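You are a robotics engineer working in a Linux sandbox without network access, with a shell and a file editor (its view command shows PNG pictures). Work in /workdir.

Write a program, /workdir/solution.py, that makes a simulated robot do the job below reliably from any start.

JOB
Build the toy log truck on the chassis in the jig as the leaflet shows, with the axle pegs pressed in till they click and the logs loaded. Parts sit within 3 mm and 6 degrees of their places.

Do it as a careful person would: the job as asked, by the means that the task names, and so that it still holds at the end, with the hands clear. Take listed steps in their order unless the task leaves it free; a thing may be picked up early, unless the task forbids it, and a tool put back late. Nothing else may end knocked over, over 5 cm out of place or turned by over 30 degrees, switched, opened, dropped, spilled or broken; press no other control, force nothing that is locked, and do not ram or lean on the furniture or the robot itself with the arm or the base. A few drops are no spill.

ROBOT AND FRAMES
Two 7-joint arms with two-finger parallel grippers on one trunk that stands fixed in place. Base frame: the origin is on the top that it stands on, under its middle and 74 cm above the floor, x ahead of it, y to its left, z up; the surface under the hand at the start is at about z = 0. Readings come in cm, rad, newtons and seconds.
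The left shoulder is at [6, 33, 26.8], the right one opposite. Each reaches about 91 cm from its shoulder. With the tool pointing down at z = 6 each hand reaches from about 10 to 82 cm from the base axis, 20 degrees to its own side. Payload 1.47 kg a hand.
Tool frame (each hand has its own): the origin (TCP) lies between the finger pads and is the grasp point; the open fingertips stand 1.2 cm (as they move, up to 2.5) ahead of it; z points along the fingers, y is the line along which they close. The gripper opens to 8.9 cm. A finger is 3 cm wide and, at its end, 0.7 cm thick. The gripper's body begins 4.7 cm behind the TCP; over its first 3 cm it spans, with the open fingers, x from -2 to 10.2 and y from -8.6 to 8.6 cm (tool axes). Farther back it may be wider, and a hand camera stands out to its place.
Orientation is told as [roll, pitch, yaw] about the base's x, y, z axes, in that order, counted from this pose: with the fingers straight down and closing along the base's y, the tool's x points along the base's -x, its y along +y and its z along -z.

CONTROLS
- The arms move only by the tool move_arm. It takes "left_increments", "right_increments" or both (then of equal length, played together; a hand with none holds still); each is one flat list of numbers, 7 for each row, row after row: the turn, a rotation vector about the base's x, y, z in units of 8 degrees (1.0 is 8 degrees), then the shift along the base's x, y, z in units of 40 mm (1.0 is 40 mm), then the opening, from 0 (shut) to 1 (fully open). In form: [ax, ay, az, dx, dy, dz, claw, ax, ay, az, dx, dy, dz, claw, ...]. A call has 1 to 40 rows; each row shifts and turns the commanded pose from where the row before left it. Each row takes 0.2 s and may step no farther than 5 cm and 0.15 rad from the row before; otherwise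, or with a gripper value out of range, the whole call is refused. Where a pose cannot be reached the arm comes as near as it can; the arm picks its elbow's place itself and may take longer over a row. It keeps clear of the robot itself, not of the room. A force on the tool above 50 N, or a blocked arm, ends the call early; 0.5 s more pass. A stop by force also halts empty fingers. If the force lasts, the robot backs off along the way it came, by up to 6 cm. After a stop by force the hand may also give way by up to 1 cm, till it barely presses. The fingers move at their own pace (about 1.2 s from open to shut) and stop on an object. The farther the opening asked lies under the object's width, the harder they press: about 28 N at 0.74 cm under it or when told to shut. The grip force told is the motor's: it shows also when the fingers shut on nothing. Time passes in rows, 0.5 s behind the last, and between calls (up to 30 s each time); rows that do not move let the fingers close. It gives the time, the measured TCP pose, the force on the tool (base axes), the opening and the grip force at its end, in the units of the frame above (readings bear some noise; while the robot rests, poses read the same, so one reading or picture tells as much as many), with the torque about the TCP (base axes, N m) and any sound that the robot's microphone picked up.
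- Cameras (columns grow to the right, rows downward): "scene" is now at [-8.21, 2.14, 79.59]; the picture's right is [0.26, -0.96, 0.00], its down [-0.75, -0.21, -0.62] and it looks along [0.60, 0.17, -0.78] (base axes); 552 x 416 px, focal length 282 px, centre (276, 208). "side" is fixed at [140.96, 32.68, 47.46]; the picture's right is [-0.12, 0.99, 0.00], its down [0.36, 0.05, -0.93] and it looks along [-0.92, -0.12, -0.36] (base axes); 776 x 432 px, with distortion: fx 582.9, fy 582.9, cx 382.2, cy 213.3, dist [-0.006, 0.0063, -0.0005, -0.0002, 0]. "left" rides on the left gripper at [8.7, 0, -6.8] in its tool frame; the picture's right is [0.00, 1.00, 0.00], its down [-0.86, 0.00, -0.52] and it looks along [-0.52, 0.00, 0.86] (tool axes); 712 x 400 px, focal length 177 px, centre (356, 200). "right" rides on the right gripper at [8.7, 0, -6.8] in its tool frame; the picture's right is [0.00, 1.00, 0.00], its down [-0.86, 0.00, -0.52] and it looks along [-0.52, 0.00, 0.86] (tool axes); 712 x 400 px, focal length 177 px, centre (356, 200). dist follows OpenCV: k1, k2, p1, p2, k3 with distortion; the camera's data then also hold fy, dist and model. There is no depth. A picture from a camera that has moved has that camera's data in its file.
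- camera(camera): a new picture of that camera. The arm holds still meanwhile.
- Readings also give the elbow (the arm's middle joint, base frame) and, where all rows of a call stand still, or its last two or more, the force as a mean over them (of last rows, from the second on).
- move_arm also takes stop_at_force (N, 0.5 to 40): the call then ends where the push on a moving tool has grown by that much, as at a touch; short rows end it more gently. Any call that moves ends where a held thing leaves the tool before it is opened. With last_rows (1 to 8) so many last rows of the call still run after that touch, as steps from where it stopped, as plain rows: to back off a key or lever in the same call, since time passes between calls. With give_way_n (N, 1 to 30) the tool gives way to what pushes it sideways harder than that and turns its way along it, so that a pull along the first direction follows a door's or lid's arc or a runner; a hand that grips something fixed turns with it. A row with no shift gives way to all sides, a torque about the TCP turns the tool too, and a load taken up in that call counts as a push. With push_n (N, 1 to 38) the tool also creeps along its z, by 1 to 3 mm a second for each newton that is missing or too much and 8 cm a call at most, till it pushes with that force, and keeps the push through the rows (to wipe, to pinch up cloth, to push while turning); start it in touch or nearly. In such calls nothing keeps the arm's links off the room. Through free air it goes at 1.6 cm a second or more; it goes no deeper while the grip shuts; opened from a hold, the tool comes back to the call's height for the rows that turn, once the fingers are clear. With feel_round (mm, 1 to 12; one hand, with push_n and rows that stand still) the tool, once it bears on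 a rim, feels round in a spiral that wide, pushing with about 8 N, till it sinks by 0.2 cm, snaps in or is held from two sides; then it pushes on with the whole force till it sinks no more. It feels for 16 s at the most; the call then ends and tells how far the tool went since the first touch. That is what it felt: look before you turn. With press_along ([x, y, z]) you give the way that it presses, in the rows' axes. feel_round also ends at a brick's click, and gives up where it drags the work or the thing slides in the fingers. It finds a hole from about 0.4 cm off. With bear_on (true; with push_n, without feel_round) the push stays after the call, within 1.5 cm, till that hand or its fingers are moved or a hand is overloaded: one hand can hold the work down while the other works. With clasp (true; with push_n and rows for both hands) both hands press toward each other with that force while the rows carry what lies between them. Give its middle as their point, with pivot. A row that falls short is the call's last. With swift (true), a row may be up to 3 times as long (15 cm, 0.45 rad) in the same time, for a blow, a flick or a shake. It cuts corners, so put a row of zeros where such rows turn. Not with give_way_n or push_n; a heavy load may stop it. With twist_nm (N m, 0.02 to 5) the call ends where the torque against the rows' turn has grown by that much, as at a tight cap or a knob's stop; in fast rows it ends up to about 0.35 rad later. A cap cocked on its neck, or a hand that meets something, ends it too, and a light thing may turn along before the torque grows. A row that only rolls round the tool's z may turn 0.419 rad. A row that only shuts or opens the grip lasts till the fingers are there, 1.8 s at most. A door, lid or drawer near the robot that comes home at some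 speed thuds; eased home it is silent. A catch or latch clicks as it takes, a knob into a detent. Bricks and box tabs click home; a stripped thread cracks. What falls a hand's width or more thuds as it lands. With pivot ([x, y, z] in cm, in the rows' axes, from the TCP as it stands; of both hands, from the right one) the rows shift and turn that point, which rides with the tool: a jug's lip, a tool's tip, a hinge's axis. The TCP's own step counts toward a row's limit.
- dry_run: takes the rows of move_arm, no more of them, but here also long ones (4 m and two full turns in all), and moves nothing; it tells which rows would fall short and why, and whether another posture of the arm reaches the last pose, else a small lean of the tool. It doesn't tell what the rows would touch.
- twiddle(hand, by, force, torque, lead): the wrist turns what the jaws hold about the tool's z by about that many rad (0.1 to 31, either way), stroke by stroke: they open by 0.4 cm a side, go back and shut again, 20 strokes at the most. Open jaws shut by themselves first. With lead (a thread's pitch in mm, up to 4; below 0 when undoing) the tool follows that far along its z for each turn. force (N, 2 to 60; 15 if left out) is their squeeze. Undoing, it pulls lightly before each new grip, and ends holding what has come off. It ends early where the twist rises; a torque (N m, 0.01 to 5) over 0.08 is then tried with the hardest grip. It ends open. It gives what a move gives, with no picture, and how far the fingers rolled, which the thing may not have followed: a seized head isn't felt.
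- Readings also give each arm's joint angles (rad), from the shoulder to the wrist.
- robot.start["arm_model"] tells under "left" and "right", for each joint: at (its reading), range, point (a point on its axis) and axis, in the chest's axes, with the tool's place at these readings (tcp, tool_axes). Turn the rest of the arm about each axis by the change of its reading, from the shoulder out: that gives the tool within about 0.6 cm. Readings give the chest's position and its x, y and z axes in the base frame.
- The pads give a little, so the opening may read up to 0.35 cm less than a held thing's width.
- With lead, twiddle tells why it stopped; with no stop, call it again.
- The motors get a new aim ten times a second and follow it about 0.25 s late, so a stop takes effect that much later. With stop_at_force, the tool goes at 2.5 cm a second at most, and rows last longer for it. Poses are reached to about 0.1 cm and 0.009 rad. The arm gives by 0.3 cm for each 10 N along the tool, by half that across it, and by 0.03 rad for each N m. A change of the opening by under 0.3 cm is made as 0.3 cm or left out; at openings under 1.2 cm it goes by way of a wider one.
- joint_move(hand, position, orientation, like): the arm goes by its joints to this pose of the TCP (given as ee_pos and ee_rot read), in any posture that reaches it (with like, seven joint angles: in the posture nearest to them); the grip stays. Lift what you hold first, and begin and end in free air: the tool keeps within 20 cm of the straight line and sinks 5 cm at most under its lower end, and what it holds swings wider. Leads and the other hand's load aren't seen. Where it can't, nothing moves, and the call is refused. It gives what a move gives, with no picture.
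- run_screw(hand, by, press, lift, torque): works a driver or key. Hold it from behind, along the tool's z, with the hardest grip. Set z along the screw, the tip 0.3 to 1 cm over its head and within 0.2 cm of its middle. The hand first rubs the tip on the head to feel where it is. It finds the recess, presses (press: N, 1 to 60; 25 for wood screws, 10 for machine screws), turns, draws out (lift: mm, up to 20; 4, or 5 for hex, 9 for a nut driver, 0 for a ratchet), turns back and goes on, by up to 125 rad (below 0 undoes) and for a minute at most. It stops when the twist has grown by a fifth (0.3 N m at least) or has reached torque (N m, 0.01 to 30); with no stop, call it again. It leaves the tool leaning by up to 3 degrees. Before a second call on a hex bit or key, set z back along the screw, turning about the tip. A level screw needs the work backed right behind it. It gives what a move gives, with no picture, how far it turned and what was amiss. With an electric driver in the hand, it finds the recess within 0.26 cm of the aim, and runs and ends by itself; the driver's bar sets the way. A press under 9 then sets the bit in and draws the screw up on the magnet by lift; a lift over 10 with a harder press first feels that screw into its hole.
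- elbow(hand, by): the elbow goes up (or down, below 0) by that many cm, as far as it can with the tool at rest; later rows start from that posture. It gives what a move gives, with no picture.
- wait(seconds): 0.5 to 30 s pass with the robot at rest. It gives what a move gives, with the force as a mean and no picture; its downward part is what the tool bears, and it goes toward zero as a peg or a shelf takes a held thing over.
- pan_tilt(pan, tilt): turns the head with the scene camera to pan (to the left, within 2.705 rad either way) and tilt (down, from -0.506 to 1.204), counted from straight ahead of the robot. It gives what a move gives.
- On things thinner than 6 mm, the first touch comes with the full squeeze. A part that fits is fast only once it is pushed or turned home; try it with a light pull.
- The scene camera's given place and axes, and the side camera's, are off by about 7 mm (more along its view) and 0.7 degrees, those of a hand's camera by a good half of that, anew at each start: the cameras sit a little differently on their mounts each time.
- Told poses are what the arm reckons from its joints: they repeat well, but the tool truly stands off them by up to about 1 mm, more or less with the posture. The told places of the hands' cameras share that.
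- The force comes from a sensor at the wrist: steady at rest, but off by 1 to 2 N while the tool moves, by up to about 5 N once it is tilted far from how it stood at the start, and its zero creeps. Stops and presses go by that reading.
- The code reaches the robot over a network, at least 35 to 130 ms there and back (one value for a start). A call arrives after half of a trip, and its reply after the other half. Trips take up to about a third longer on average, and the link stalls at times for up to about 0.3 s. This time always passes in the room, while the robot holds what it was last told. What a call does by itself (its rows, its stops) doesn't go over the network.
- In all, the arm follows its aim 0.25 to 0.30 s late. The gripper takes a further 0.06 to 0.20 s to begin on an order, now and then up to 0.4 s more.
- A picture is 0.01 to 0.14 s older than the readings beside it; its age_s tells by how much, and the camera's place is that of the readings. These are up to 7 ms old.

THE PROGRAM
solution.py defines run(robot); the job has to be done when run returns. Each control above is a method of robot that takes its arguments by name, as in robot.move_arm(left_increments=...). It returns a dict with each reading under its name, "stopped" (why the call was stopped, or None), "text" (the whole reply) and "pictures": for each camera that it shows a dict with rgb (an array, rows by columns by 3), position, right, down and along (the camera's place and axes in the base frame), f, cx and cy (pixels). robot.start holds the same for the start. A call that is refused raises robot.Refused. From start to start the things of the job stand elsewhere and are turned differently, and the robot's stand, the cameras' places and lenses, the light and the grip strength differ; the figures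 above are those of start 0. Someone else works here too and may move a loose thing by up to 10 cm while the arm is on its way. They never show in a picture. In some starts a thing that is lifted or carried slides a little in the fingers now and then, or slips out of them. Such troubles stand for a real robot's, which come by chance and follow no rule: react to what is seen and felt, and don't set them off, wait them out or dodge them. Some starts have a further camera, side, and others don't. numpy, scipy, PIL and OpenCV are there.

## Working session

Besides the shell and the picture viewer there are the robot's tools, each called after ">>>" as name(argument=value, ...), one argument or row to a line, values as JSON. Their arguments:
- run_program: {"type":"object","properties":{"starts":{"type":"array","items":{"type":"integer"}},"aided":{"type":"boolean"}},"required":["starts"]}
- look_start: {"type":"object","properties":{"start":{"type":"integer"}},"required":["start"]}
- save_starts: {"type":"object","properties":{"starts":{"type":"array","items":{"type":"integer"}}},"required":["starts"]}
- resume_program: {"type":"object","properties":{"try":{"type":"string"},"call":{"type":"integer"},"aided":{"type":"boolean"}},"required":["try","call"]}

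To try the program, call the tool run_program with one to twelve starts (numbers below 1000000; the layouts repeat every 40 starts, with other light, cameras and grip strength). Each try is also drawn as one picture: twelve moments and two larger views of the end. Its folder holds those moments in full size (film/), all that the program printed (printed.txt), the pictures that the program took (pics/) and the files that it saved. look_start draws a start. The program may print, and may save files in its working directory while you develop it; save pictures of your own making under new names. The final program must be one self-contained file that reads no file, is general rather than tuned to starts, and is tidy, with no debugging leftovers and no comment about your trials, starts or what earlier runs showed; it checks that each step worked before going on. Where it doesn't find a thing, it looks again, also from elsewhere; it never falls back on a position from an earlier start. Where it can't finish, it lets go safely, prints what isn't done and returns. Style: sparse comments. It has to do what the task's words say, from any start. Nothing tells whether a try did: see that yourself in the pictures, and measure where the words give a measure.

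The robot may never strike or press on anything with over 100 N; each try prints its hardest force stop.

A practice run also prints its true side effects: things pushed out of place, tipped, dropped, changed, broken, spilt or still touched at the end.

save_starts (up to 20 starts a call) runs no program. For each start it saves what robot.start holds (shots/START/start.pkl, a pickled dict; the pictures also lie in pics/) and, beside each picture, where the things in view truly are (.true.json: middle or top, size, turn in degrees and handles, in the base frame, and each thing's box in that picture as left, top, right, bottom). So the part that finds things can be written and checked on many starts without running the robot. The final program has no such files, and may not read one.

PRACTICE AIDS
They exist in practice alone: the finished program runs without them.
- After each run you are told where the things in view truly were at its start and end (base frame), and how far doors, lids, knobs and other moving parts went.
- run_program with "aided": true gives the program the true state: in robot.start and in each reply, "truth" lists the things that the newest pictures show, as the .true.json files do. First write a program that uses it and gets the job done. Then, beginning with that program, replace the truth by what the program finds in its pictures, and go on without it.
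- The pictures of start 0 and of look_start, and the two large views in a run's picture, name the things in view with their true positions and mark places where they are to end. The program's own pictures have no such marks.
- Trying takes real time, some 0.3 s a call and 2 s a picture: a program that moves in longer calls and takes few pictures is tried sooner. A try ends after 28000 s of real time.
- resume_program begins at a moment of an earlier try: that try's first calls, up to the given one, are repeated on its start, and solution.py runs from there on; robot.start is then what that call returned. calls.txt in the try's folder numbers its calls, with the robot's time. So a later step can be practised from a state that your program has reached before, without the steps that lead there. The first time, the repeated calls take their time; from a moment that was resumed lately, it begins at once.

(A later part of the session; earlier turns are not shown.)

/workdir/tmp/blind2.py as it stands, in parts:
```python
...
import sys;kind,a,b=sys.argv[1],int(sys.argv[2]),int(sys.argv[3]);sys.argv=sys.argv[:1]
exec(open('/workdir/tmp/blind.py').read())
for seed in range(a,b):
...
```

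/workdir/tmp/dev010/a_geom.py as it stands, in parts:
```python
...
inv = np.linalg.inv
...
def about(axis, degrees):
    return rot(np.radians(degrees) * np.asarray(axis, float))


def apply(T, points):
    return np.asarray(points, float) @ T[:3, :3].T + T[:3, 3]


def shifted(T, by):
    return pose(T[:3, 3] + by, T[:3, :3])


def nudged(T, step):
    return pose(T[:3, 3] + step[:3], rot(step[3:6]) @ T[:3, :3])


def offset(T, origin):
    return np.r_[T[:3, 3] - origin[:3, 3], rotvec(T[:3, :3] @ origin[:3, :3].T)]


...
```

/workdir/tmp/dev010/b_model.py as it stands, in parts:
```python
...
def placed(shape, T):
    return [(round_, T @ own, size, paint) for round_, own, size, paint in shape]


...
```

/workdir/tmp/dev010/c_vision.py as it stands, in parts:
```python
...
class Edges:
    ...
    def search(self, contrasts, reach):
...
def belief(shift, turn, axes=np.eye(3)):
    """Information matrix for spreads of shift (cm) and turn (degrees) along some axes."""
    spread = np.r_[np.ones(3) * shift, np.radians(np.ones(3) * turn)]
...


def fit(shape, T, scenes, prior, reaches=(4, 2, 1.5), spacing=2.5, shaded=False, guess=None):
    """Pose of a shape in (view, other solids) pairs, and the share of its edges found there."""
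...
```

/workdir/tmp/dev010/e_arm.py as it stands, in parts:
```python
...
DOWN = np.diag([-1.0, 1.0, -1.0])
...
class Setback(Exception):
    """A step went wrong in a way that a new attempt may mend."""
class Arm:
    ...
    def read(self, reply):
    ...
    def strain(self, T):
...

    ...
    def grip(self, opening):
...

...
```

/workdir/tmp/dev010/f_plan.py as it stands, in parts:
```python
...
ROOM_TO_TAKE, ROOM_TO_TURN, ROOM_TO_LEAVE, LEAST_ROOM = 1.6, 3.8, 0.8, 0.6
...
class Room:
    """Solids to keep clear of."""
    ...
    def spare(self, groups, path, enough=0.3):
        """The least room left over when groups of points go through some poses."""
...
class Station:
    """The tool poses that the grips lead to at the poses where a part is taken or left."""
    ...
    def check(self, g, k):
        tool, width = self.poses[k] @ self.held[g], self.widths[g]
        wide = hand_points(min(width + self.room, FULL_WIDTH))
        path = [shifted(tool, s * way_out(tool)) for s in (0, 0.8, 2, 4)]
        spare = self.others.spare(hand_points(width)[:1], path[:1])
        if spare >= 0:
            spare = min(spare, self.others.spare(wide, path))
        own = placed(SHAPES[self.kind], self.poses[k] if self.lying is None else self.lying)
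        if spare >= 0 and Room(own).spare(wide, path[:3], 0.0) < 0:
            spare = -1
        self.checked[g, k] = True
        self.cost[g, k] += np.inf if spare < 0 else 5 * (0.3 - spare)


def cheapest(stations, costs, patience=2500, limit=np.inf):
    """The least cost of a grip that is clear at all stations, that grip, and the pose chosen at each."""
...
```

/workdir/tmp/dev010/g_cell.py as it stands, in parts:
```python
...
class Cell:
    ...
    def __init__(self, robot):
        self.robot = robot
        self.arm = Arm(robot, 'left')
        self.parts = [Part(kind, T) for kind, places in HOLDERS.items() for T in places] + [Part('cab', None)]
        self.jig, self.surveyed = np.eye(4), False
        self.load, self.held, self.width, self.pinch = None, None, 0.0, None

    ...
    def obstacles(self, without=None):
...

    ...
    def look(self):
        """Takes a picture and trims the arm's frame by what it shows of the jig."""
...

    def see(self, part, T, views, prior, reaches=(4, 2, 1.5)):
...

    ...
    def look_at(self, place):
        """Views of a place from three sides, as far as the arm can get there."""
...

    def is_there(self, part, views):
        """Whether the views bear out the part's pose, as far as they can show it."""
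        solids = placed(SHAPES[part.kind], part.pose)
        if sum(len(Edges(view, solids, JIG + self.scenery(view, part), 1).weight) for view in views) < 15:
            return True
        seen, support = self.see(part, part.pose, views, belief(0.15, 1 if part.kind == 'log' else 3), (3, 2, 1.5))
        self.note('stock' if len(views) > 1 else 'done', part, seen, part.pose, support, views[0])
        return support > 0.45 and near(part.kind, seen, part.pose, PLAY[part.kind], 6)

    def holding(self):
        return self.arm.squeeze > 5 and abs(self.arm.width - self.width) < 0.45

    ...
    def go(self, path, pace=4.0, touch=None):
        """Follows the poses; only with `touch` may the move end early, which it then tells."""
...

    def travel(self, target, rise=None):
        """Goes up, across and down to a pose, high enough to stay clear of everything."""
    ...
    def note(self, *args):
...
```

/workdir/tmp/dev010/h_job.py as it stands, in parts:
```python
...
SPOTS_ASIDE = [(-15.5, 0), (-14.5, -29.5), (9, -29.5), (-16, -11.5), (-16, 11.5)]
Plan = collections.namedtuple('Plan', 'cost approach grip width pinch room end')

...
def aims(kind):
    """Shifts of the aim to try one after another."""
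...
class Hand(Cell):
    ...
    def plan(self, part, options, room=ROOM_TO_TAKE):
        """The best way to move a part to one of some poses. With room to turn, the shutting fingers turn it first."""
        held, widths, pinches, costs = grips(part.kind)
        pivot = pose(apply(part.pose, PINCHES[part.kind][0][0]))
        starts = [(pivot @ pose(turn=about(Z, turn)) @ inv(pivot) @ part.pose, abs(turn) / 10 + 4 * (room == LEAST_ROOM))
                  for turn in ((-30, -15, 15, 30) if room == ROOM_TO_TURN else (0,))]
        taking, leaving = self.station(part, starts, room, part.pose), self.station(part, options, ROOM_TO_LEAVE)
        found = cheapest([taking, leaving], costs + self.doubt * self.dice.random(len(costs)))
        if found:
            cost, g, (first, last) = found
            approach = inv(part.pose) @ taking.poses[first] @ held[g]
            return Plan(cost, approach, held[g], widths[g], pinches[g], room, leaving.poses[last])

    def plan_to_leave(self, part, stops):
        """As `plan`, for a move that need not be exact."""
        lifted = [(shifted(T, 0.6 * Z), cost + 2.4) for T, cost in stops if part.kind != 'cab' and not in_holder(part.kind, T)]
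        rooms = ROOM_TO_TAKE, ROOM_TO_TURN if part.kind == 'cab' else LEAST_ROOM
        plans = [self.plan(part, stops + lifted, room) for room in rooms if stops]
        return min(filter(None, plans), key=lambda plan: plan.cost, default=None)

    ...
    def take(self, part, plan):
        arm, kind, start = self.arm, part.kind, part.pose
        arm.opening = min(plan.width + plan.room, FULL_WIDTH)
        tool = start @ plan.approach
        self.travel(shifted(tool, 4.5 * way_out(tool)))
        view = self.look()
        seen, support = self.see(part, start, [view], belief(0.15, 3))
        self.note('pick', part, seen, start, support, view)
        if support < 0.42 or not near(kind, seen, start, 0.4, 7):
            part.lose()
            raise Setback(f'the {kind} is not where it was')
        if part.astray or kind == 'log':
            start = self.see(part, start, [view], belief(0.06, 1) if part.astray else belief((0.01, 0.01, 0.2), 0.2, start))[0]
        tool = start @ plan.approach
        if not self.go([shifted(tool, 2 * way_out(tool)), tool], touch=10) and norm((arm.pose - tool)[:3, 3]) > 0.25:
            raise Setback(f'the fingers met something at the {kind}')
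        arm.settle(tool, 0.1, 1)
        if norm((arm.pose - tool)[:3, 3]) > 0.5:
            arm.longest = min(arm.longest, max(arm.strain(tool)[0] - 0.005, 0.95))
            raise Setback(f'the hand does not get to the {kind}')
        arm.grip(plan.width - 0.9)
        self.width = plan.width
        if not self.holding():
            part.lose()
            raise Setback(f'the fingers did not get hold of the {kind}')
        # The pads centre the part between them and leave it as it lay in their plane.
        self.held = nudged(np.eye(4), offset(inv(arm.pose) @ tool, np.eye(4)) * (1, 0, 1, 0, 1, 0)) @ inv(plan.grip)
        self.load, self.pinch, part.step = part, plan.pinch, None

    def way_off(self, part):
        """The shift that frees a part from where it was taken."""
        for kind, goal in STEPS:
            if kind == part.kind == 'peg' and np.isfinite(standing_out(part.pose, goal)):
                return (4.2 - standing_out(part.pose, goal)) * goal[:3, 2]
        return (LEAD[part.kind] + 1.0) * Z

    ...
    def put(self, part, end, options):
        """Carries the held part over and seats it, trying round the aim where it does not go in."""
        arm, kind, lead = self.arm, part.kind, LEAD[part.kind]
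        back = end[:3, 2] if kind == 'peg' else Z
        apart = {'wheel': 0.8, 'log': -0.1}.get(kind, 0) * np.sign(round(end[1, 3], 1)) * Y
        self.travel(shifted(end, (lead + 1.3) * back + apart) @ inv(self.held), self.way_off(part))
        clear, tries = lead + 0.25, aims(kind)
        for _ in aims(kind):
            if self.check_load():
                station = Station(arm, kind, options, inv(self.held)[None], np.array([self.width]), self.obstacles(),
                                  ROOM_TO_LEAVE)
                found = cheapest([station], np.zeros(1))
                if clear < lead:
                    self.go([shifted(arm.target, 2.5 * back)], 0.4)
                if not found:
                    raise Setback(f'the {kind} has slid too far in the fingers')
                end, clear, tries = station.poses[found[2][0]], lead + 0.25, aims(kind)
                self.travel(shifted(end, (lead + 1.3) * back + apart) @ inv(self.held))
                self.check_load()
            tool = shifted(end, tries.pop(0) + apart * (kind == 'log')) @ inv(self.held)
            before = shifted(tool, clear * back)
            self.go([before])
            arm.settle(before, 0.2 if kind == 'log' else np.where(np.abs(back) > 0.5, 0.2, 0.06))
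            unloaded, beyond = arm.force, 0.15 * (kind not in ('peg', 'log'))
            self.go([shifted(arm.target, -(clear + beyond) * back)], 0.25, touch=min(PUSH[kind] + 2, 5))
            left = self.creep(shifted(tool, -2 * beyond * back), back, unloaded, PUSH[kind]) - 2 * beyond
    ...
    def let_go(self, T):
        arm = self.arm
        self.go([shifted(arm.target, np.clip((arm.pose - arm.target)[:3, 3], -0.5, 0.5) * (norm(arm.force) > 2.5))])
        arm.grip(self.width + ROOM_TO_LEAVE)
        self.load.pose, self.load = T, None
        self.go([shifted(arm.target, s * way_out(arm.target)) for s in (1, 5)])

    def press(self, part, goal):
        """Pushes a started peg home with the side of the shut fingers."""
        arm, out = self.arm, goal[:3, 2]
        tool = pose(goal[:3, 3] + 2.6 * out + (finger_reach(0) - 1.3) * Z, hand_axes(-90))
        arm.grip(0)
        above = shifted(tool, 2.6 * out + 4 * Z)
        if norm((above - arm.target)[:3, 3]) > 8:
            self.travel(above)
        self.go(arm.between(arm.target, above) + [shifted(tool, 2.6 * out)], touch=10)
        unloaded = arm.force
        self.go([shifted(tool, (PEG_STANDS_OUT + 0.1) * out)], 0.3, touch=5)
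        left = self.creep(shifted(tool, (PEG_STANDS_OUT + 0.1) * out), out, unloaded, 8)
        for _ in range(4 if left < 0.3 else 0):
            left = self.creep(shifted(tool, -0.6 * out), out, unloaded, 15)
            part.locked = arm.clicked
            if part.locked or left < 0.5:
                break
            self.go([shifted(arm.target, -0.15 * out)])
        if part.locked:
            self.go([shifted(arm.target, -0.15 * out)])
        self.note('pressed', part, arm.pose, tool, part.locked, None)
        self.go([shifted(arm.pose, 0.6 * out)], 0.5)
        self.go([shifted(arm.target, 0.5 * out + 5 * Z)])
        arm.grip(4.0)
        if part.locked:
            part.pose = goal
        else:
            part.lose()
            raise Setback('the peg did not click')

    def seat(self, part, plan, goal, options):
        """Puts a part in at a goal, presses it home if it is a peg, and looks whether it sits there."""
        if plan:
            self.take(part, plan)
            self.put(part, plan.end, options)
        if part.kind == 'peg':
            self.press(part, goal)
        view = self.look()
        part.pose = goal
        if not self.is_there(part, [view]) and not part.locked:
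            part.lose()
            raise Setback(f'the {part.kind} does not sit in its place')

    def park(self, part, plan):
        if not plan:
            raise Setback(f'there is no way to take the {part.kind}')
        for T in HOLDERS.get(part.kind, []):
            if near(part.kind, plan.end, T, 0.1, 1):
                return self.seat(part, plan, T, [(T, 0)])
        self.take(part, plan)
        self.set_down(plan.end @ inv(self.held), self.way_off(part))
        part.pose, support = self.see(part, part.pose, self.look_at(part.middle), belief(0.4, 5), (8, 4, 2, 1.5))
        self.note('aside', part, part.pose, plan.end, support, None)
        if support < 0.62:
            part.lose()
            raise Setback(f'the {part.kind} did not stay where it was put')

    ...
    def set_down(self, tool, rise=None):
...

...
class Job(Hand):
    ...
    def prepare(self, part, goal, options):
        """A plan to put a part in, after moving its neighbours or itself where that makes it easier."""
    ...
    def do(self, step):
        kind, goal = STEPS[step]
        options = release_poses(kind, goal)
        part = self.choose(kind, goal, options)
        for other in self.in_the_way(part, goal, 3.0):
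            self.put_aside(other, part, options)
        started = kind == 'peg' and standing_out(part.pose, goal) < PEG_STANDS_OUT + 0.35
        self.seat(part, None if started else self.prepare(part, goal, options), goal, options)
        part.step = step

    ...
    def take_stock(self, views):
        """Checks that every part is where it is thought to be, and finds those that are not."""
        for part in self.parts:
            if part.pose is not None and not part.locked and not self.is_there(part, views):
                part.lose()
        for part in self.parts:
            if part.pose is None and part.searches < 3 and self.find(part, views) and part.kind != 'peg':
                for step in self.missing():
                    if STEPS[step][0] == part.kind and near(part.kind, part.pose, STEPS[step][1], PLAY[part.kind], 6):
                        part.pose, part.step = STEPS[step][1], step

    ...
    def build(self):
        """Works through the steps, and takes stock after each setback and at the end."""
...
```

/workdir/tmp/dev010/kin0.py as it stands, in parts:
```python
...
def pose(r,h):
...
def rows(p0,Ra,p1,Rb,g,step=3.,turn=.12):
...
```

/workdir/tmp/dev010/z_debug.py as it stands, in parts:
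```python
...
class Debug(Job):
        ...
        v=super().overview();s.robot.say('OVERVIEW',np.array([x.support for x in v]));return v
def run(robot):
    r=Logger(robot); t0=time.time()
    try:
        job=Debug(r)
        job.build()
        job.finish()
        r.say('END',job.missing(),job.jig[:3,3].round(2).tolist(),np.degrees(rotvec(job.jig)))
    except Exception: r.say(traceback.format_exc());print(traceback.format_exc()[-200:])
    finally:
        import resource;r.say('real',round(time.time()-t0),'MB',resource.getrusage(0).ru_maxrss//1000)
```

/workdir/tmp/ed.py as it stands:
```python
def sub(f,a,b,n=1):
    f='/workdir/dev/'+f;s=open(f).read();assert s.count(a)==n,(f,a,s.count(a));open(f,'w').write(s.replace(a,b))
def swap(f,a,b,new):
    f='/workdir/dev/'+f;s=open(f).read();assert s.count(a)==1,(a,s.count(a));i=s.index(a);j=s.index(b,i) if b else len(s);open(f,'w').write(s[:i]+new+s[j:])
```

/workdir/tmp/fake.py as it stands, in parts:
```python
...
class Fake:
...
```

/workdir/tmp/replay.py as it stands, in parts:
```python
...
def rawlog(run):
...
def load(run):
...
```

View /workdir/runs/010_start142/film.png

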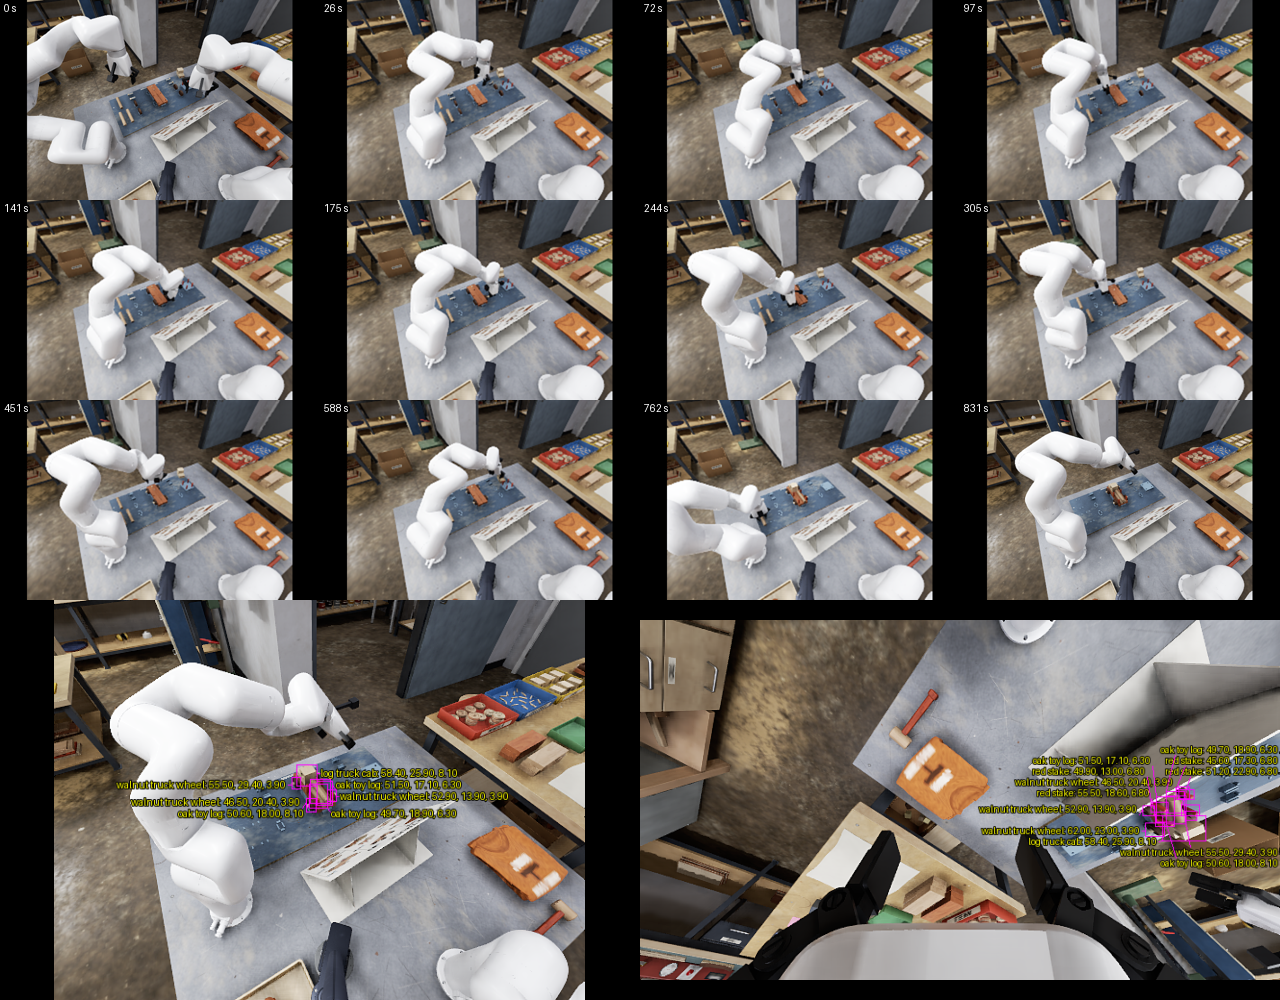

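```bash
cd /workdir; f(){ sed 's/ jig \[.*//; s/  */ /g' | cut -c1-150; }; echo 142; grep -E "cab" runs/010_start142/notes.txt | grep -v "stock" | f | head -40; echo 146;  grep -E "cab" runs/010_start146/notes.txt | f; echo 138;  grep -E "cab" runs/010_start138/notes.txt | f; echo 128; grep -E "log|stake" runs/010_start128/notes.txt | grep -E "done|stock" | tail -22 | f
```

```text
142
[29 56s] found cab [ 12.4 -31.91 1.43] [ 0. 0. 165.4] 0.89
[253 312s] TAKE cab [ 12.4 -31.91 1.43] px 0.05 depth 1.20 head 135 lean -45 roll -0 st 0.96 bend 0.28 tw 129 cost 15.6 w 5.0 room 3.8
[256 337s] pick cab [ 0.02 -0.02 -0. ] [-0.1 -0.2 0. ] 0.88
[259 342s] SETBACK the fingers did not get hold of the cab 0.00
[294 405s] found cab [ 12.31 -31.98 1.44] [ 0. 0. 164.2] 0.89
[294 405s] TAKE cab [ 12.31 -31.98 1.44] px 0.05 depth 0.80 head 134 lean -45 roll -0 st 0.95 bend 0.26 tw 131 cost 16.0 w 5.0 room 3.8
[297 429s] pick cab [0.02 0.01 0. ] [-0.1 -0.2 0.1] 0.87
[300 434s] SETBACK the fingers did not get hold of the cab 0.00
[336 496s] found cab [ 12.21 -32.07 1.43] [ 0. 0.1 163.2] 0.88
[336 496s] TAKE cab [ 12.21 -32.07 1.43] px 0.05 depth 1.20 head 133 lean -45 roll -0 st 0.96 bend 0.26 tw 133 cost 16.1 w 5.0 room 3.8
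[339 521s] pick cab [0.01 0. 0. ] [-0.1 -0.1 0.1] 0.86
[342 525s] SETBACK the fingers did not get hold of the cab 0.00
[377 596s] found cab [ 6.83 -28.7 1.43] [ 0.4 0.2 168.5] 0.95
[377 596s] TAKE cab [ 6.83 -28.7 1.43] px 0.60 depth 0.75 head 79 lean -30 roll -0 st 0.96 bend 0.79 tw -122 cost 7.2 w 4.2 room 1.6
[380 606s] pick cab [0.02 0.02 0.02] [-0.3 -0.1 -0.1] 0.92
[385 618s] held cab [-0.02 0.01 -0.02] [ 0. 0.2 -0.1] 0.64
[389 622s] creep cab [ 0.02 -0.05 1.8 ] [ 0. -0. 0.1] 1.00 F [-0.6 -0. 0.4] w 4.2
[390 623s] creep cab [ 0.02 -0.07 1.8 ] [ 0. -0. 0.1] 5.20 F [-1.5 1.1 4.6] w 4.2
[391 624s] creep cab [ 0.03 -0.09 1.8 ] [0.2 0. 0.3] 9.20 F [-2.5 2.5 8.6] w 4.2
[392 624s] creep cab [ 0.03 -0.06 1.8 ] [-0.2 -0. 0.1] 8.00 F [-1.3 0.6 7.4] w 4.2
[392 624s] insert cab [ 0.03 -0.08 1.5 ] [-0.2 -0. 0.1] 1.50 F [-1.3 0.6 7.4] w 4.2
[394 626s] held cab [ 0. 0.22 -0.26] [ 2.9 -0.1 0.1] 0.82
[394 626s] SLID cab [ 0. 0.22 -0.26] [ 2.9 -0.1 0.1] 0.94
[396 627s] held cab [-0. 0. -0.] [ 0. -0. -0.] 0.86
[398 630s] creep cab [-0.02 0.04 0.31] [-0. -0.1 -0.4] 1.40 F [-0.8 -0.1 0.8] w 4.2
[399 631s] creep cab [-0.02 0.02 0.3 ] [ 0. -0.1 -0.4] 5.00 F [-1.3 0.4 4.4] w 4.2
[400 632s] creep cab [-0.01 0.01 0.3 ] [ 0.1 -0.1 -0.4] 7.50 F [-2. 1.5 6.9] w 4.2
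[400 632s] insert cab [-0. 0.02 0. ] [ 0.1 -0.1 -0.4] -0.00 F [-2. 1.5 6.9] w 4.2
[404 636s] done cab [-0.05 0.01 0.06] [ 0.6 0.1 -0.4] 0.93
146
[27 53s] found cab [ 14.53 -32.02 1.44] [ -0.1 -0.2 -36.5] 0.90
[246 296s] TAKE cab [ 14.53 -32.02 1.44] px 0.00 depth 1.15 head -36 lean 45 roll 0 st 0.94 bend 0.30 tw -69 cost 7.8 w 5.0 room 1.6
[249 303s] pick cab [-0.06 -0. -0.02] [ 0.2 0.4 -0. ] 0.97
[254 311s] held cab [ 0.17 0.08 -0.21] [-0.1 0.2 0. ] 0.77
[254 311s] SLID cab [ 0.17 0.08 -0.21] [-0.1 0.2 0. ] 0.89
[256 312s] held cab [0.18 0.03 0.06] [-0.1 -1.9 -0.1] 0.79
[258 315s] creep cab [-0.01 0.03 0.84] [ 0.2 -0.1 0. ] -0.80 F [0.3 0.4 0.9] w 5.0
[259 316s] creep cab [-0.01 0.03 0.84] [ 0.2 -0.1 0.1] 3.40 F [-0.4 2. 5.1] w 5.0
[260 317s] creep cab [-0.01 0.03 0.82] [-0. -0.2 0.1] 7.50 F [-0.2 2.8 9.2] w 5.0
[261 318s] creep cab [-0.01 0.04 0.82] [-0. -0.2 0. ] 6.30 F [ 2.5 -0.2 8. ] w 5.0
[262 318s] creep cab [-0.01 0.04 0.82] [-0. -0.3 0. ] 8.60 F [ 1.8 0.7 10.3] w 5.0
[262 318s] insert cab [0.02 0.04 0.54] [-0. -0.3 0. ] 0.52 F [ 1.8 0.7 10.3] w 5.0
[264 320s] held cab [-0.28 -0.09 -0.18] [-0.4 2.9 -0.1] 0.65
[264 320s] SLID cab [ 0.6 -0.01 0. ] [-0. -7.6 -0. ] 0.80
[267 323s] held cab [-0.02 0. -0.01] [0. 0.2 0.1] 0.58
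[267 323s] SLID cab [-0.79 -0.09 -0.35] [-0.3 7.9 -0.2] 0.96
[269 326s] creep cab [0.04 0.02 1.59] [ 0. -0.1 0.2] 0.90 F [0.5 0.1 0.2] w 5.0
[270 327s] creep cab [0.04 0.01 1.59] [ 0.1 -0.1 0.2] 5.60 F [-0.5 1.3 4.9] w 5.0
[271 328s] creep cab [ 0.04 -0.01 1.58] [ 0.1 -0.4 0.3] 10.40 F [-1.5 2.5 9.7] w 5.0
[272 328s] creep cab [0.05 0.01 1.58] [-0.1 -0.4 0.3] 9.50 F [0.3 1.1 8.8] w 5.0
[272 328s] insert cab [0.09 0.01 1.3 ] [-0.1 -0.4 0.3] 1.28 F [0.3 1.1 8.8] w 5.0
[274 330s] held cab [-0.03 -0.01 -0.01] [0.1 0.3 0.2] 0.78
[276 332s] creep cab [0.01 0.04 1.49] [ 0.1 0.3 -0.2] 0.70 F [ 0.5 0.4 -0.1] w 5.0
[277 333s] creep cab [-0.01 0.01 1.46] [ 0.2 -0. -0.1] 5.10 F [-0.9 1.6 4.3] w 5.0
[278 334s] creep cab [-0.02 0.01 1.45] [ 0.3 -0. -0. ] 8.00 F [-1.6 2.4 7.2] w 5.0
[279 334s] creep cab [-0.05 0.06 1.41] [ 0.3 -0. -0. ] 6.50 F [-0.4 2.2 5.7] w 5.0
[280 335s] creep cab [-0.09 0.06 0.94] [ 0.1 0.2 -0.3] -0.10 F [ 0.8 0.4 -0.9] w 5.0
[281 336s] creep cab [-0.07 0.04 0.73] [ 0.1 0.2 -0.2] -0.00 F [ 0.7 0. -0.8] w 5.0
[282 337s] creep cab [-0.07 0.07 0.48] [ 0.1 0.3 -0.2] -0.00 F [ 0.7 0. -0.8] w 5.0
[283 338s] creep cab [-0.08 0.07 0.41] [-0. -0. -0.2] 3.80 F [-0.4 1.8 3. ] w 5.0
[284 338s] creep cab [-0.09 0.06 0.4 ] [-0.1 -0.1 -0.2] 8.20 F [-1.6 3.6 7.4] w 5.0
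[285 339s] creep cab [-0.09 0.09 0.39] [-0.3 -0.1 -0.2] 6.60 F [0.4 0.7 5.8] w 5.0
[286 340s] creep cab [-0.09 0.09 0.39] [-0.3 -0.1 -0.2] 9.10 F [0.1 1.1 8.3] w 5.0
[286 340s] insert cab [-0.08 -0.07 0.09] [-0.3 -0.1 -0.2] 0.09 F [0.1 1.1 8.3] w 5.0
[290 343s] done cab [-0.02 -0.04 0.13] [ 0.1 -0.7 -0.2] 0.96
[418 525s] stock cab [-0.09 -0. 0.03] [ 0.3 -0.1 0.1] 0.82
138
[28 56s] found cab [13.97 -9.35 1.44] [ -0. -0. 151.5] 0.87
[28 56s] TAKE cab [13.97 -9.35 1.44] px -0.00 depth 1.15 head -28 lean 0 roll -0 st 0.91 bend 1.01 tw -23 cost 0.9 w 5.0 room 1.6
[30 63s] pick cab [ 0.02 0.01 -0. ] [-0. 0. -0.2] 0.79
[48 96s] aside cab [0.12 0.19 0.04] [ 0.1 0. -0.2] 0.89 F [-0.2 -0.1 0.5] w 8.87
[266 355s] TAKE cab [-15.87 11.69 1.44] px 0.00 depth 1.15 head -0 lean -15 roll -0 st 0.43 bend 0.73 tw -47 cost 1.5 w 5.0 room 1.6
[269 361s] pick cab [-0.01 0. 0.01] [-0.2 0.2 -0.2] 0.76
[275 374s] held cab [-0.01 -0.01 0.01] [0.1 0.2 0. ] 0.79
[278 377s] creep cab [ 0.04 -0.02 1.53] [ 0.2 -0.1 0.3] 1.50 F [-0.2 0.5 0.9] w 5.0
[279 378s] creep cab [ 0.03 -0.01 1.53] [-0. -0.4 0.4] 4.10 F [0.7 0.6 3.5] w 5.0
[280 379s] creep cab [ 0.04 -0.03 1.52] [ 0.2 -0.1 0.3] 8.29 F [-1.6 2.8 7.7] w 5.0
[281 380s] creep cab [ 0.03 -0.01 1.53] [-0.2 -0.4 0.4] 6.50 F [ 1.1 -0.5 5.9] w 5.0
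[282 381s] creep cab [ 0.04 -0.02 1.52] [-0.1 -0.2 0.4] 8.80 F [-0.6 1. 8.2] w 5.0
[282 381s] insert cab [ 0.06 -0.01 1.23] [-0.1 -0.2 0.4] 1.22 F [-0.6 1. 8.2] w 5.0
[284 382s] held cab [-0.01 0. 0. ] [ 0.1 0.2 -0. ] 0.81
[288 387s] creep cab [ 0. -0.06 1.48] [0.3 0.1 0.3] 1.00 F [-0.4 0.6 0.6] w 5.0
[289 388s] creep cab [ 0.02 -0.07 1.48] [0.2 0.1 0.3] 4.39 F [-1.5 0.8 4. ] w 5.0
[290 388s] creep cab [ 0. -0.07 1.47] [0.2 0.1 0.3] 5.79 F [-2. 1.4 5.4] w 5.0
[291 389s] creep cab [-0.02 -0.05 1.44] [ 0.2 -0.1 0.3] 8.59 F [-1.6 2. 8.2] w 5.0
[292 390s] creep cab [-0.03 -0.02 1.4 ] [ 0.3 -0.1 0.4] 8.39 F [-1.7 2.1 8. ] w 5.0
[293 391s] creep cab [-0.14 0.15 0.94] [ 0.2 -0.1 0.3] -0.20 F [ 0.4 -1.7 -0.6] w 5.0
[294 392s] creep cab [-0.13 0.16 0.71] [ 0.2 -0.1 0.3] 0.10 F [ 0.4 -0.5 -0.3] w 5.0
[295 393s] creep cab [-0.11 0.15 0.46] [ 0.2 -0.1 0.3] 0.10 F [ 0.2 -0.4 -0.3] w 5.0
[296 394s] creep cab [-0.11 0.14 0.35] [0.3 0.1 0.3] 2.80 F [0.1 0.5 2.4] w 5.0
[297 394s] creep cab [-0.11 0.14 0.35] [0.3 0.1 0.3] 7.39 F [-1.1 2.3 7. ] w 5.0
[298 395s] creep cab [-0.11 0.14 0.35] [ 0.2 -0.1 0.3] 5.80 F [ 0.4 -0.6 5.4] w 5.0
[299 396s] creep cab [-0.11 0.14 0.35] [ 0.2 -0.1 0.3] 7.50 F [0.1 0.1 7.1] w 5.0
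[299 396s] insert cab [-0.1 0.03 0.05] [ 0.2 -0.1 0.3] 0.05 F [0.1 0.1 7.1] w 5.0
[303 399s] done cab [-0.07 0.04 0.08] [-0.1 -0.8 0.1] 0.80
[438 598s] stock cab [-0.09 0.06 0.04] [ 0.1 -0.3 0.1] 0.85
128
[20 36s] stock log [-0. 0.04 0.03] [0. 0.1 0. ] 0.61
[20 36s] stock log [0.04 0.05 0. ] [-0. 0.3 0.2] 0.78
[310 392s] done stake [-0.01 0.05 0. ] [-0.5 -0. 0. ] 0.82
[329 416s] done stake [-0.07 0.08 0. ] [ 1. 1.5 -0. ] 0.75
[347 440s] done stake [-0.06 -0.01 0. ] [ 0.4 0.9 -0. ] 0.87
[365 464s] done stake [ 0.06 -0.01 -0.04] [ 1.1 -0. 0. ] 0.68
[379 487s] done log [-0.03 -0. 0.05] [-0. 0.2 0.1] 0.38
[395 519s] stock stake [-0.01 0.08 0.01] [ 1.1 -0. 0. ] 0.78
[395 519s] stock stake [-0.03 -0.02 0.12] [0.6 0.6 0. ] 0.68
[395 519s] stock stake [-0.02 0.01 -0.01] [ 1.1 0.1 -0. ] 0.66
[395 519s] stock stake [ 0.02 -0.07 0.03] [0.5 0.2 0. ] 0.75
[395 519s] stock log [-0. 0.12 0.12] [-0. 0. 0.] 0.66
[395 519s] stock log [0. 0.07 0.03] [0. 0.1 0.2] 0.82
[425 575s] done log [-0.09 0.17 0.03] [ 0. 0.2 -0.2] 0.56
[439 595s] done log [ 0.01 -0.03 -0.03] [-0. -0.2 0.1] 0.93
[451 622s] stock stake [0.02 0.15 0.06] [-2.7 -0.8 -0. ] 0.74
[451 622s] stock stake [-0.06 0.03 0.02] [-1.7 2.5 0. ] 0.38
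[451 622s] stock stake [ 0.01 -0.03 0.06] [-0.7 -2.1 0. ] 0.43
[451 622s] stock stake [ 0.02 -0.06 0.07] [4. 0.8 0. ] 0.74
[451 622s] stock log [-0. -0.16 0.09] [-0. 0.1 0.7] 0.51
[451 622s] stock log [-0. 0.19 0.01] [-0. -0.1 0.1] 0.46
[451 622s] stock log [-0.02 0.01 -0.1 ] [ 0. -0.2 0.3] 0.83
```

```bash
cd /workdir; cat > tmp/calls.py <<'EOF'
"""python3 tmp/calls.py RUN A B: readings of some calls, in the jig's frame"""
exec(open('/workdir/tmp/replay.py').read())
import re
np.set_printoptions(precision=2,suppress=True,linewidth=200)
def jig_of(run):
    l=[l for l in open(f'/workdir/runs/{run}/notes.txt') if 'JIG' in l][0];p=eval(re.search(r'JIG (\[.*?\])',l)[1]);return pose(p,about(Z,45))
def told(r): return pose(r['left_ee_pos'],Rotation.from_euler('xyz',r['left_ee_rot']).as_matrix()@DOWN)
if __name__=='__main__' and len(sys.argv)>3:
    run=sys.argv[1];log=rawlog(run);J=jig_of(run)
    for a,b in zip(sys.argv[2::2],sys.argv[3::2]):
      for i in range(int(a),int(b)+1):
        n,k,r=log[i]
        if 'left_ee_pos' not in r: print(i,n);continue
        T=inv(J)@told(r);rows=np.reshape(k.get('left_increments',[]),(-1,7))
        print(i,n[:4],len(rows),T[:3,3],'z',T[:3,2],'F',(np.array(r['left_force'])@J[:3,:3]).round(1),'M',np.array(r['left_wrist_torque'])@J[:3,:3],'w',r['left_width'],r['left_grasp_force'],'ask',rows[-1:,6]*8.88,(r['stopped'] or '')[:30],r.get('heard') or '')
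EOF
python3 tmp/calls.py 010_start142 256 262 299 302 341 345; grep -E "TAKE cab.*room 3.8" -A4 runs/009*/notes.txt | grep -v stock | sed 's/ jig \[.*//; s/  */ /g' | cut -c1-170
```

```text
256 camera
257 move 2 [ 13.45 -32.12   6.72] z [ 0.5  -0.5  -0.71] F [-0.4  0.5  0. ] M [-0.08 -0.03 -0.02] w 8.8 0.0 ask [8.8]  
258 move 1 [ 13.51 -31.98   6.64] z [ 0.5  -0.5  -0.71] F [-0.3  0.6 -0.2] M [-0.09 -0.04 -0.02] w 8.8 0.1 ask [8.8]  
259 move 1 [ 13.5  -31.97   6.65] z [ 0.5  -0.5  -0.71] F [-0.1  1.   0.4] M [-0.08 -0.08  0.  ] w 6.4 27.1 ask [4.1]  
260 move 1 [ 13.46 -31.98   6.6 ] z [ 0.5  -0.5  -0.71] F [-0.7  0.4 -0.6] M [-0.12 -0.11  0.02] w 7.2 0.0 ask [7.2]  
261 move 4 [ 13.46 -31.98   9.56] z [ 0.5  -0.5  -0.71] F [-0.6  0.4 -0.2] M [-0.09 -0.08  0.  ] w 7.2 0.0 ask [7.2]  
262 move 2 [ 13.53 -31.93  15.94] z [ 0.5  -0.5  -0.71] F [-0.2  0.5 -0.7] M [-0.13 -0.06 -0.04] w 7.2 0.0 ask [7.2]  
299 move 1 [ 13.15 -31.86   6.91] z [ 0.5  -0.5  -0.71] F [-0.5  0.8 -0.7] M [-0.15 -0.09 -0.04] w 8.88 0.0 ask [8.8]  
300 move 1 [ 13.17 -31.85   6.91] z [ 0.5  -0.5  -0.71] F [-0.1  0.8  0.1] M [-0.13 -0.08  0.01] w 6.4 27.1 ask [4.1]  
301 move 1 [ 13.12 -31.85   6.86] z [ 0.5  -0.5  -0.71] F [-0.7  0.6 -0.4] M [-0.11 -0.08  0.  ] w 7.2 0.0 ask [7.2]  
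302 move 4 [ 13.09 -31.88   9.85] z [ 0.5  -0.5  -0.71] F [-0.3  0.7 -0.7] M [-0.12 -0.06 -0.05] w 7.2 0.0 ask [7.2]  
341 move 1 [ 13.27 -32.21   6.63] z [ 0.48 -0.52 -0.71] F [-0.8  0.6 -0.4] M [-0.11 -0.09  0.01] w 8.88 0.0 ask [8.8]  
342 move 1 [ 13.27 -32.22   6.67] z [ 0.48 -0.52 -0.71] F [-0.6  1.6  0.6] M [-0.11 -0.1  -0.01] w 6.4 26.8 ask [4.1]  
343 move 1 [ 13.25 -32.2    6.62] z [ 0.48 -0.52 -0.71] F [-0.6  0.7 -0.4] M [-0.13 -0.07 -0.02] w 7.2 0.0 ask [7.2]  
344 move 4 [ 13.22 -32.22   9.57] z [ 0.48 -0.51 -0.71] F [-0.4  0.8 -0.8] M [-0.16 -0.08 -0.04] w 7.2 0.0 ask [7.2]  
345 move 2 [ 13.26 -32.21  16.03] z [ 0.48 -0.52 -0.71] F [-0.3  1.1 -1.1] M [-0.21 -0.1  -0.06] w 7.2 0.0 ask [7.2]  
runs/009_start103/notes.txt:[256 326s] TAKE cab [ 10.38 -36.41 1.09] px 0.13 depth 0.36 head -65 lean 35 roll 0 st 0.98 bend 0.53 tw 10 cost 21.4 w 4.2 room 3.8
runs/009_start103/notes.txt-[258 354s] pick <0.02 0.04 -0.26 t24 y-81> cab [ 0.03 -0.05 0.01] [-0.7 -0.2 -0.9] 0.97
runs/009_start103/notes.txt-[274 386s] aside cab [0.12 0.88 0.03] [-0.2 -0. -0.1] 0.90 F [-0.4 0.4 -0.1] w 8.83
runs/009_start103/notes.txt-[274 386s] TAKE cab [ 8.11 12.08 1.43] px -0.00 depth 1.15 head -0 lean 0 roll 0 st 0.58 bend 0.61 tw -33 cost 0.2 w 5.0 room 1.6
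runs/009_start103/notes.txt-[277 390s] pick <-0.02 0.02 -0.20 t0 y90> cab [0.03 0.02 0.01] [ 0. 0.4 -0.1] 0.82
--
runs/009_start61/notes.txt:[249 334s] TAKE cab [ 14.01 -36.39 1.12] px 0.77 depth 0.79 head -65 lean 38 roll -12 st 0.96 bend 0.37 tw -23 cost 18.3 w 4.2 room 3.8
runs/009_start61/notes.txt-[252 364s] slid - [-0.09 -0.18 -0. ] [ 0. -0. 0.1] 0.56
runs/009_start61/notes.txt-[252 364s] pick <0.07 0.01 -0.26 t13 y-24> cab [-0.03 0.02 0.06] [-0.3 -0.1 -0.2] 0.97
runs/009_start61/notes.txt-[267 393s] aside cab [-0.37 0.86 0.05] [-0.2 -0.1 11.6] 0.75 F [ 0.3 -0.3 -0.1] w 8.87
runs/009_start61/notes.txt-[267 393s] TAKE cab [ 7.62 12.06 1.45] px 0.00 depth 1.15 head 12 lean 0 roll 0 st 0.58 bend 0.60 tw -46 cost 0.3 w 5.0 room 1.6
```

```bash
cd /workdir; cat > tmp/final.py <<'EOF'
"""true offsets/tilts of stakes and logs over time in aided runs"""
import sys;runs=sys.argv[1:];sys.argv=sys.argv[:1]
exec(open('/workdir/tmp/calls.py').read())
for run in runs:
    log=rawlog(run);J=jig_of(run);J=pose(np.round((J[:3,3]*(1,1,0)-(54.05,21.5,0))/7.0711)*7.0711+(54.05,21.5,0),about(Z,45));last=None;print(run)
    for i,(n,k,r) in enumerate(log):
        th=[(t['name'],apply(inv(J),t['centre']),t['tilt']) for t in r.get('truth') or [] if 'centre' in t]
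        st=sorted((round(p[1]/3),round(p[0]),p[1],t) for n,p,t in th if 'stake' in n and abs(p[1])<4 and p[2]<7)
        lg=sorted((round(p[1],2),round(p[0],1),round(p[2],1)) for n,p,t in th if 'oak' in n and abs(p[1])<4 and p[2]<8.3)
        s=' '.join(f'{y:.2f}/{t}' for _,_,y,t in st)+' | '+' '.join(f'{y}' for y,x,z in lg)
        if len(st)==4 and s!=last: print('  ',i,s);last=s
EOF
python3 tmp/final.py 009_start43 009_start80 009_start82 009_start84 009_start91 009_start100 009_start103 009_start116 | cut -c1-100 | awk '/^009/{print;n=0;next} {n++; if(n<8) print}'
```

```text
009_start43
   341 -2.98/0 -2.98/0 3.10/0 3.03/0 | 
   358 -2.98/0 -2.98/0 3.10/0 3.03/0 | -1.08
   359 -2.98/0 -2.98/0 3.10/0 3.03/0 | -1.15
   372 -2.98/0 -2.98/0 3.10/0 3.03/0 | -1.15 1.26
   374 -2.98/0 -2.98/0 3.10/0 3.17/4 | -1.15 1.4
   375 -2.98/0 -2.98/0 3.10/1 3.17/4 | -1.15 1.4
   382 -2.98/0 -2.98/0 3.10/0 3.17/4 | -1.15 1.4
009_start80
   354 -2.93/0 -3.01/0 3.01/0 3.08/0 | 
   356 -3.08/0 -3.01/0 3.01/0 3.08/0 | 
   357 -3.08/1 -3.01/0 3.01/0 3.08/0 | 
   358 -3.08/0 -3.01/0 3.01/0 3.08/0 | 
   370 -3.08/0 -3.01/0 3.01/0 3.08/0 | -1.17
   371 -3.08/0 -3.01/0 3.01/0 3.08/0 | -1.24
   372 -3.08/0 -3.01/0 3.01/0 3.08/0 | -1.31
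009_start82
   525 -3.08/0 -3.08/0 2.93/0 3.01/0 | 
   541 -3.08/0 -3.08/0 2.93/0 3.01/0 | -1.24
   543 -3.08/0 -3.08/0 2.93/0 3.01/0 | -1.31
   555 -3.08/0 -3.08/0 2.93/0 3.01/0 | -1.31 1.1
   556 -3.08/0 -3.08/0 2.93/0 3.01/0 | -1.31 1.03
   557 -3.08/0 -3.08/0 3.01/0 3.01/0 | -1.31 1.31
   569 -3.08/0 -3.08/0 3.01/0 3.01/0 | -1.31 -0.18 1.31
009_start84
   368 -3.01/0 -2.93/0 3.08/0 3.01/0 | 
   384 -3.01/0 -2.93/0 3.08/0 3.01/0 | -1.1
   386 -3.01/0 -3.08/0 3.08/0 3.01/0 | -1.31
   398 -3.01/0 -3.08/0 3.08/0 3.01/0 | -1.31 1.17
   399 -3.01/0 -3.08/0 3.08/0 3.01/0 | -1.31 1.24
   400 -3.01/0 -3.08/0 3.22/4 3.01/0 | -1.31 1.38
   412 -3.01/0 -3.08/0 3.22/4 3.01/0 | -1.31 0.18 1.38
009_start91
   360 -3.01/0 -2.93/0 3.08/0 3.08/0 | 
   362 -3.08/0 -2.93/0 3.08/0 3.08/0 | 
   376 -3.08/0 -2.93/0 3.08/0 3.08/0 | -1.1
   378 -3.08/0 -2.93/0 3.08/0 3.08/0 | -1.17
   390 -3.08/0 -2.93/0 3.08/0 3.08/0 | -1.17 1.24
   392 -3.08/0 -2.93/0 3.22/4 3.15/1 | -1.17 1.38
   405 -3.08/0 -2.93/0 3.22/4 3.15/1 | -1.17 0.04 1.38
009_start100
   369 -2.96/1 -3.04/0 3.05/0 3.05/0 | 
   372 -3.04/1 -3.04/0 3.05/0 3.05/0 | 
   373 -3.04/0 -3.04/0 3.05/0 3.05/0 | 
   386 -3.04/0 -3.04/0 3.05/0 3.05/0 | -1.13
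   432 -3.04/0 -3.04/0 3.05/0 3.05/0 | -1.13 1.14
   434 -3.04/0 -3.04/0 3.05/0 3.05/0 | -1.13 1.28
   448 -3.04/0 -3.04/0 3.05/0 3.05/0 | -1.2 0.01 1.28
009_start103
   361 -3.13/0 -3.06/0 3.10/0 3.03/0 | 
   364 -3.13/0 -3.06/0 3.03/0 3.03/0 | 
   378 -3.13/0 -3.06/0 3.03/0 3.03/0 | -1.22
   380 -3.13/0 -3.06/0 3.03/0 3.03/0 | -1.29
   392 -3.13/0 -3.06/0 3.03/0 3.03/0 | -1.29 0.98
   394 -3.13/0 -3.06/0 3.03/0 3.03/0 | -1.29 1.26
   406 -3.13/0 -3.06/0 3.03/0 3.03/0 | -1.29 -0.09 1.26
009_start116
   412 -3.05/2 -2.98/0 3.11/0 3.04/0 | 
   413 -3.05/2 -3.05/0 3.04/0 3.04/0 | 
   414 -3.12/2 -3.05/0 3.04/0 3.04/0 | 
   415 -3.12/2 -3.05/0 2.96/0 3.04/0 | 
   417 -3.05/0 -3.05/0 2.96/0 3.04/0 | 
   431 -3.05/0 -3.05/0 2.96/0 3.04/0 | -1.07
   433 -3.05/0 -3.05/0 2.96/0 3.04/0 | -1.35
```

```bash
cd /workdir; export OMP_NUM_THREADS=1 OPENBLAS_NUM_THREADS=1; cat > /tmp/e2.py <<'EOF'
exec(open('/workdir/tmp/ed.py').read())
H='h_job.py';G='g_cell.py'
sub(H,"'cost approach grip width pinch room end'","'cost approach grip width pinch room end options'")
sub(H,"room, leaving.poses[last])","room, leaving.poses[last], options)")
sub(H,'''    def plan_to_leave(self''','''    def replan(self, options):
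        """The best of some poses for the held part, as it now sits in the fingers."""
        station = Station(self.arm, self.load.kind, options, inv(self.held)[None], np.array([self.arm.width]),
                          self.obstacles(), ROOM_TO_LEAVE)
        found = cheapest([station], np.zeros(1))
        if not found:
            raise Setback(f'the {self.load.kind} sits badly in the fingers')
        return station.poses[found[2][0]]

    def plan_to_leave(self''')
sub(H,"        self.width = plan.width\n","        self.width, self.askew = plan.width, 2.8 * (plan.room == ROOM_TO_TURN)\n")
sub(H,'''        self.load, self.pinch, part.step = part, plan.pinch, None
''','''        self.load, self.pinch, part.step = part, plan.pinch, None
        if self.askew:
            view, turn = self.look(), offset(arm.pose @ self.held, start)
            fits = [self.see(part, nudged(start, share * turn), [view], belief((0.6, 0.6, 0.15), (3, 3, 6)), (8, 5, 3, 1.5))
                    for share in (0, 0.33, 0.67, 1)]
            self.held = inv(view.tool) @ max(fits, key=lambda fit: fit[1])[0]
            for T, support in fits: self.note('askew', part, T, start, support, view)
''')
swap(H,"                station = Station(arm, kind, options","                self.travel(shifted(end, (lead + 1.3) * back + apart) @ inv(self.held))",'''                if clear < lead:
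                    self.go([shifted(arm.target, 2.5 * back)], 0.4)
                end, clear, tries = self.replan(options), lead + 0.25, aims(kind)
''')
sub(H,"        arm.grip(self.width + ROOM_TO_LEAVE)\n        self.load.pose","        arm.grip(max(self.width, arm.width) + ROOM_TO_LEAVE)\n        self.load.pose")
sub(H,"def seat(self, part, plan, goal, options):","def seat(self, part, plan, goal):")
sub(H,"self.put(part, plan.end, options)","self.put(part, plan.end, plan.options)")
sub(H,"return self.seat(part, plan, T, [(T, 0)])","return self.seat(part, plan._replace(options=[(T, 0)]), T)")
sub(H,"self.prepare(part, goal, options), goal, options)","self.prepare(part, goal, options), goal)")
sub(H,"        self.set_down(plan.end @ inv(self.held), self.way_off(part))","        end = self.replan(plan.options) if self.askew else plan.end\n        self.set_down(end @ inv(self.held), self.way_off(part))")
sub(H,"self.note('aside', part, part.pose, plan.end,","self.note('aside', part, part.pose, end,")
sub(H,'''        view = self.look()
        part.pose = goal
        if not self.is_there(part, [view]) and not part.locked:
''','''        part.pose = goal
        if not self.is_there(part, [self.look()]):
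''')
sub(H,"if part.pose is not None and not part.locked and not self.is_there(part, views):","if part.pose is not None and not self.is_there(part, views):")
swap(G,"    def is_there(","        solids = placed(",'''    def is_there(self, part, views):
        """Whether the part is where it is thought to be, by these views or else by closer ones."""
        return part.locked or self.bear_out(part, views) or self.bear_out(part, self.look_at(part.middle) or views)

    def bear_out(self, part, views):
        """Whether the views agree with the part's pose, as far as they can show it."""
''')
sub(G,"return self.arm.squeeze > 5 and abs(self.arm.width - self.width) < 0.45","return self.arm.squeeze > 5 and -0.45 < self.arm.width - self.width < 0.45 + self.askew")
sub(G,"self.load, self.held, self.width, self.pinch = None, None, 0.0, None","self.load, self.held, self.pinch, self.width, self.askew = None, None, None, 0.0, 0.0")
EOF
python3 /tmp/e2.py && ./mk.sh && python3 tmp/blind.py 21 22 23 27 28 30 34
python3 - <<'EOF'
s=open('/workdir/dev/z_debug.py').read()
s=s.replace("def run(robot):","""class CabOnly(Debug):
    def missing(s): return [k for k in Job.missing(s) if k==8]
def run(robot):""").replace("job=Debug(r)","job=CabOnly(r)")
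open('/workdir/dev/z_cab.py','w').write(s)
EOF
./mk.sh z_cab
```

```text
21 [] 508s cab@8(c18A l41 s0.96) SETBACK the cab sits badly in the fingers cab@8(c2 l17 s0.86) strain8:0.52,-0.06,-1.3,[-0. -9. 16.]
22 [] 492s cab@8(c16A l45 s0.96) cab@8(c0 l0 s0.49) log10
23 [] 483s cab@8(c21A l36 s0.98) cab@8(c0 l0 s0.59)
27 [] 481s cab@8(c18A l46 s0.95) cab@8(c0 l0 s0.78) log11
28 [] 489s cab@8(c15A l45 s0.97) cab@8(c0 l0 s0.49) log10
30 [] 504s cab@8(c16A l33 s0.96) SETBACK the cab sits badly in the fingers cab@8(c1 l12 s0.82)
34 [] 487s cab@8(c14A l35 s0.97) cab@8(c1 l0 s0.72)
```

```bash
cd /workdir; export OMP_NUM_THREADS=1 OPENBLAS_NUM_THREADS=1; cat > /tmp/d1.py <<'EOF'
import sys;sys.argv=sys.argv[:1]
exec(open('/workdir/tmp/blind.py').read())
np.set_printoptions(precision=2,suppress=True)
class B(Blind):
    def missing(s): return [k for k in S.Job.missing(s) if k==8]
    def take(s,part,plan): s.p=plan;super().take(part,plan)
    def replan(s,options):
        print('held vs plan',offset(inv(s.held),s.p.grip),len(options),'end',s.p.end[:3,3],s.arm.strain(s.p.end@s.p.grip),s.p.end@s.p.grip[:,2])
        st=Station(s.arm,'cab',options,inv(s.held)[None],np.array([s.arm.width]),s.obstacles(),.8);print(np.isfinite(st.cost).sum())
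        return super().replan(options)
for i in (21,30,27):
    B(Fake(i)).build()
EOF
python3 /tmp/d1.py
```

```text
held vs plan [-0.68 -0.15 -0.33  0.11 -0.   -0.  ] 161 end [11.3 10.5  1.4] (np.float64(0.8579247094606313), np.float64(1.668951041867018), np.float64(-2.580772781100798)) [ 0.    0.71 -0.71  0.  ]
54
Setback: the cab sits badly in the fingers
held vs plan [-0.78  0.15 -0.27 -0.1  -0.   -0.  ] 161 end [11.3 10.5  1.4] (np.float64(0.5313794041107255), np.float64(0.4561286400849428), np.float64(1.9453949634909908)) [ 0.   -0.5  -0.87  0.  ]
60
Setback: the cab sits badly in the fingers
held vs plan [ 0.06 -0.03  0.   -0.04  0.    0.  ] 149 end [ -8.  -11.5   1.4] (np.float64(0.8514798588716332), np.float64(1.616677726477461), np.float64(2.3633115870833183)) [-0.87  0.   -0.5   0.  ]
29
```

```bash
cd /workdir; export OMP_NUM_THREADS=1 OPENBLAS_NUM_THREADS=1; cat > /tmp/e2.py <<'EOF'
exec(open('/workdir/tmp/ed.py').read())
sub('f_plan.py',"        if spare >= 0 and Room(own).spare(","        if spare >= 0 and len(self.held) > 1 and Room(own).spare(")
EOF
python3 /tmp/e2.py; ./mk.sh; python3 tmp/blind.py 21 30; ./mk.sh z_cab
```

```text
21 [] 483s cab@8(c18A l41 s0.96) cab@8(c0 l0 s0.59) hit8:[5.5 8.  9.2],5.0
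30 [] 477s cab@8(c16A l33 s0.96) cab@8(c0 l0 s0.59)
```

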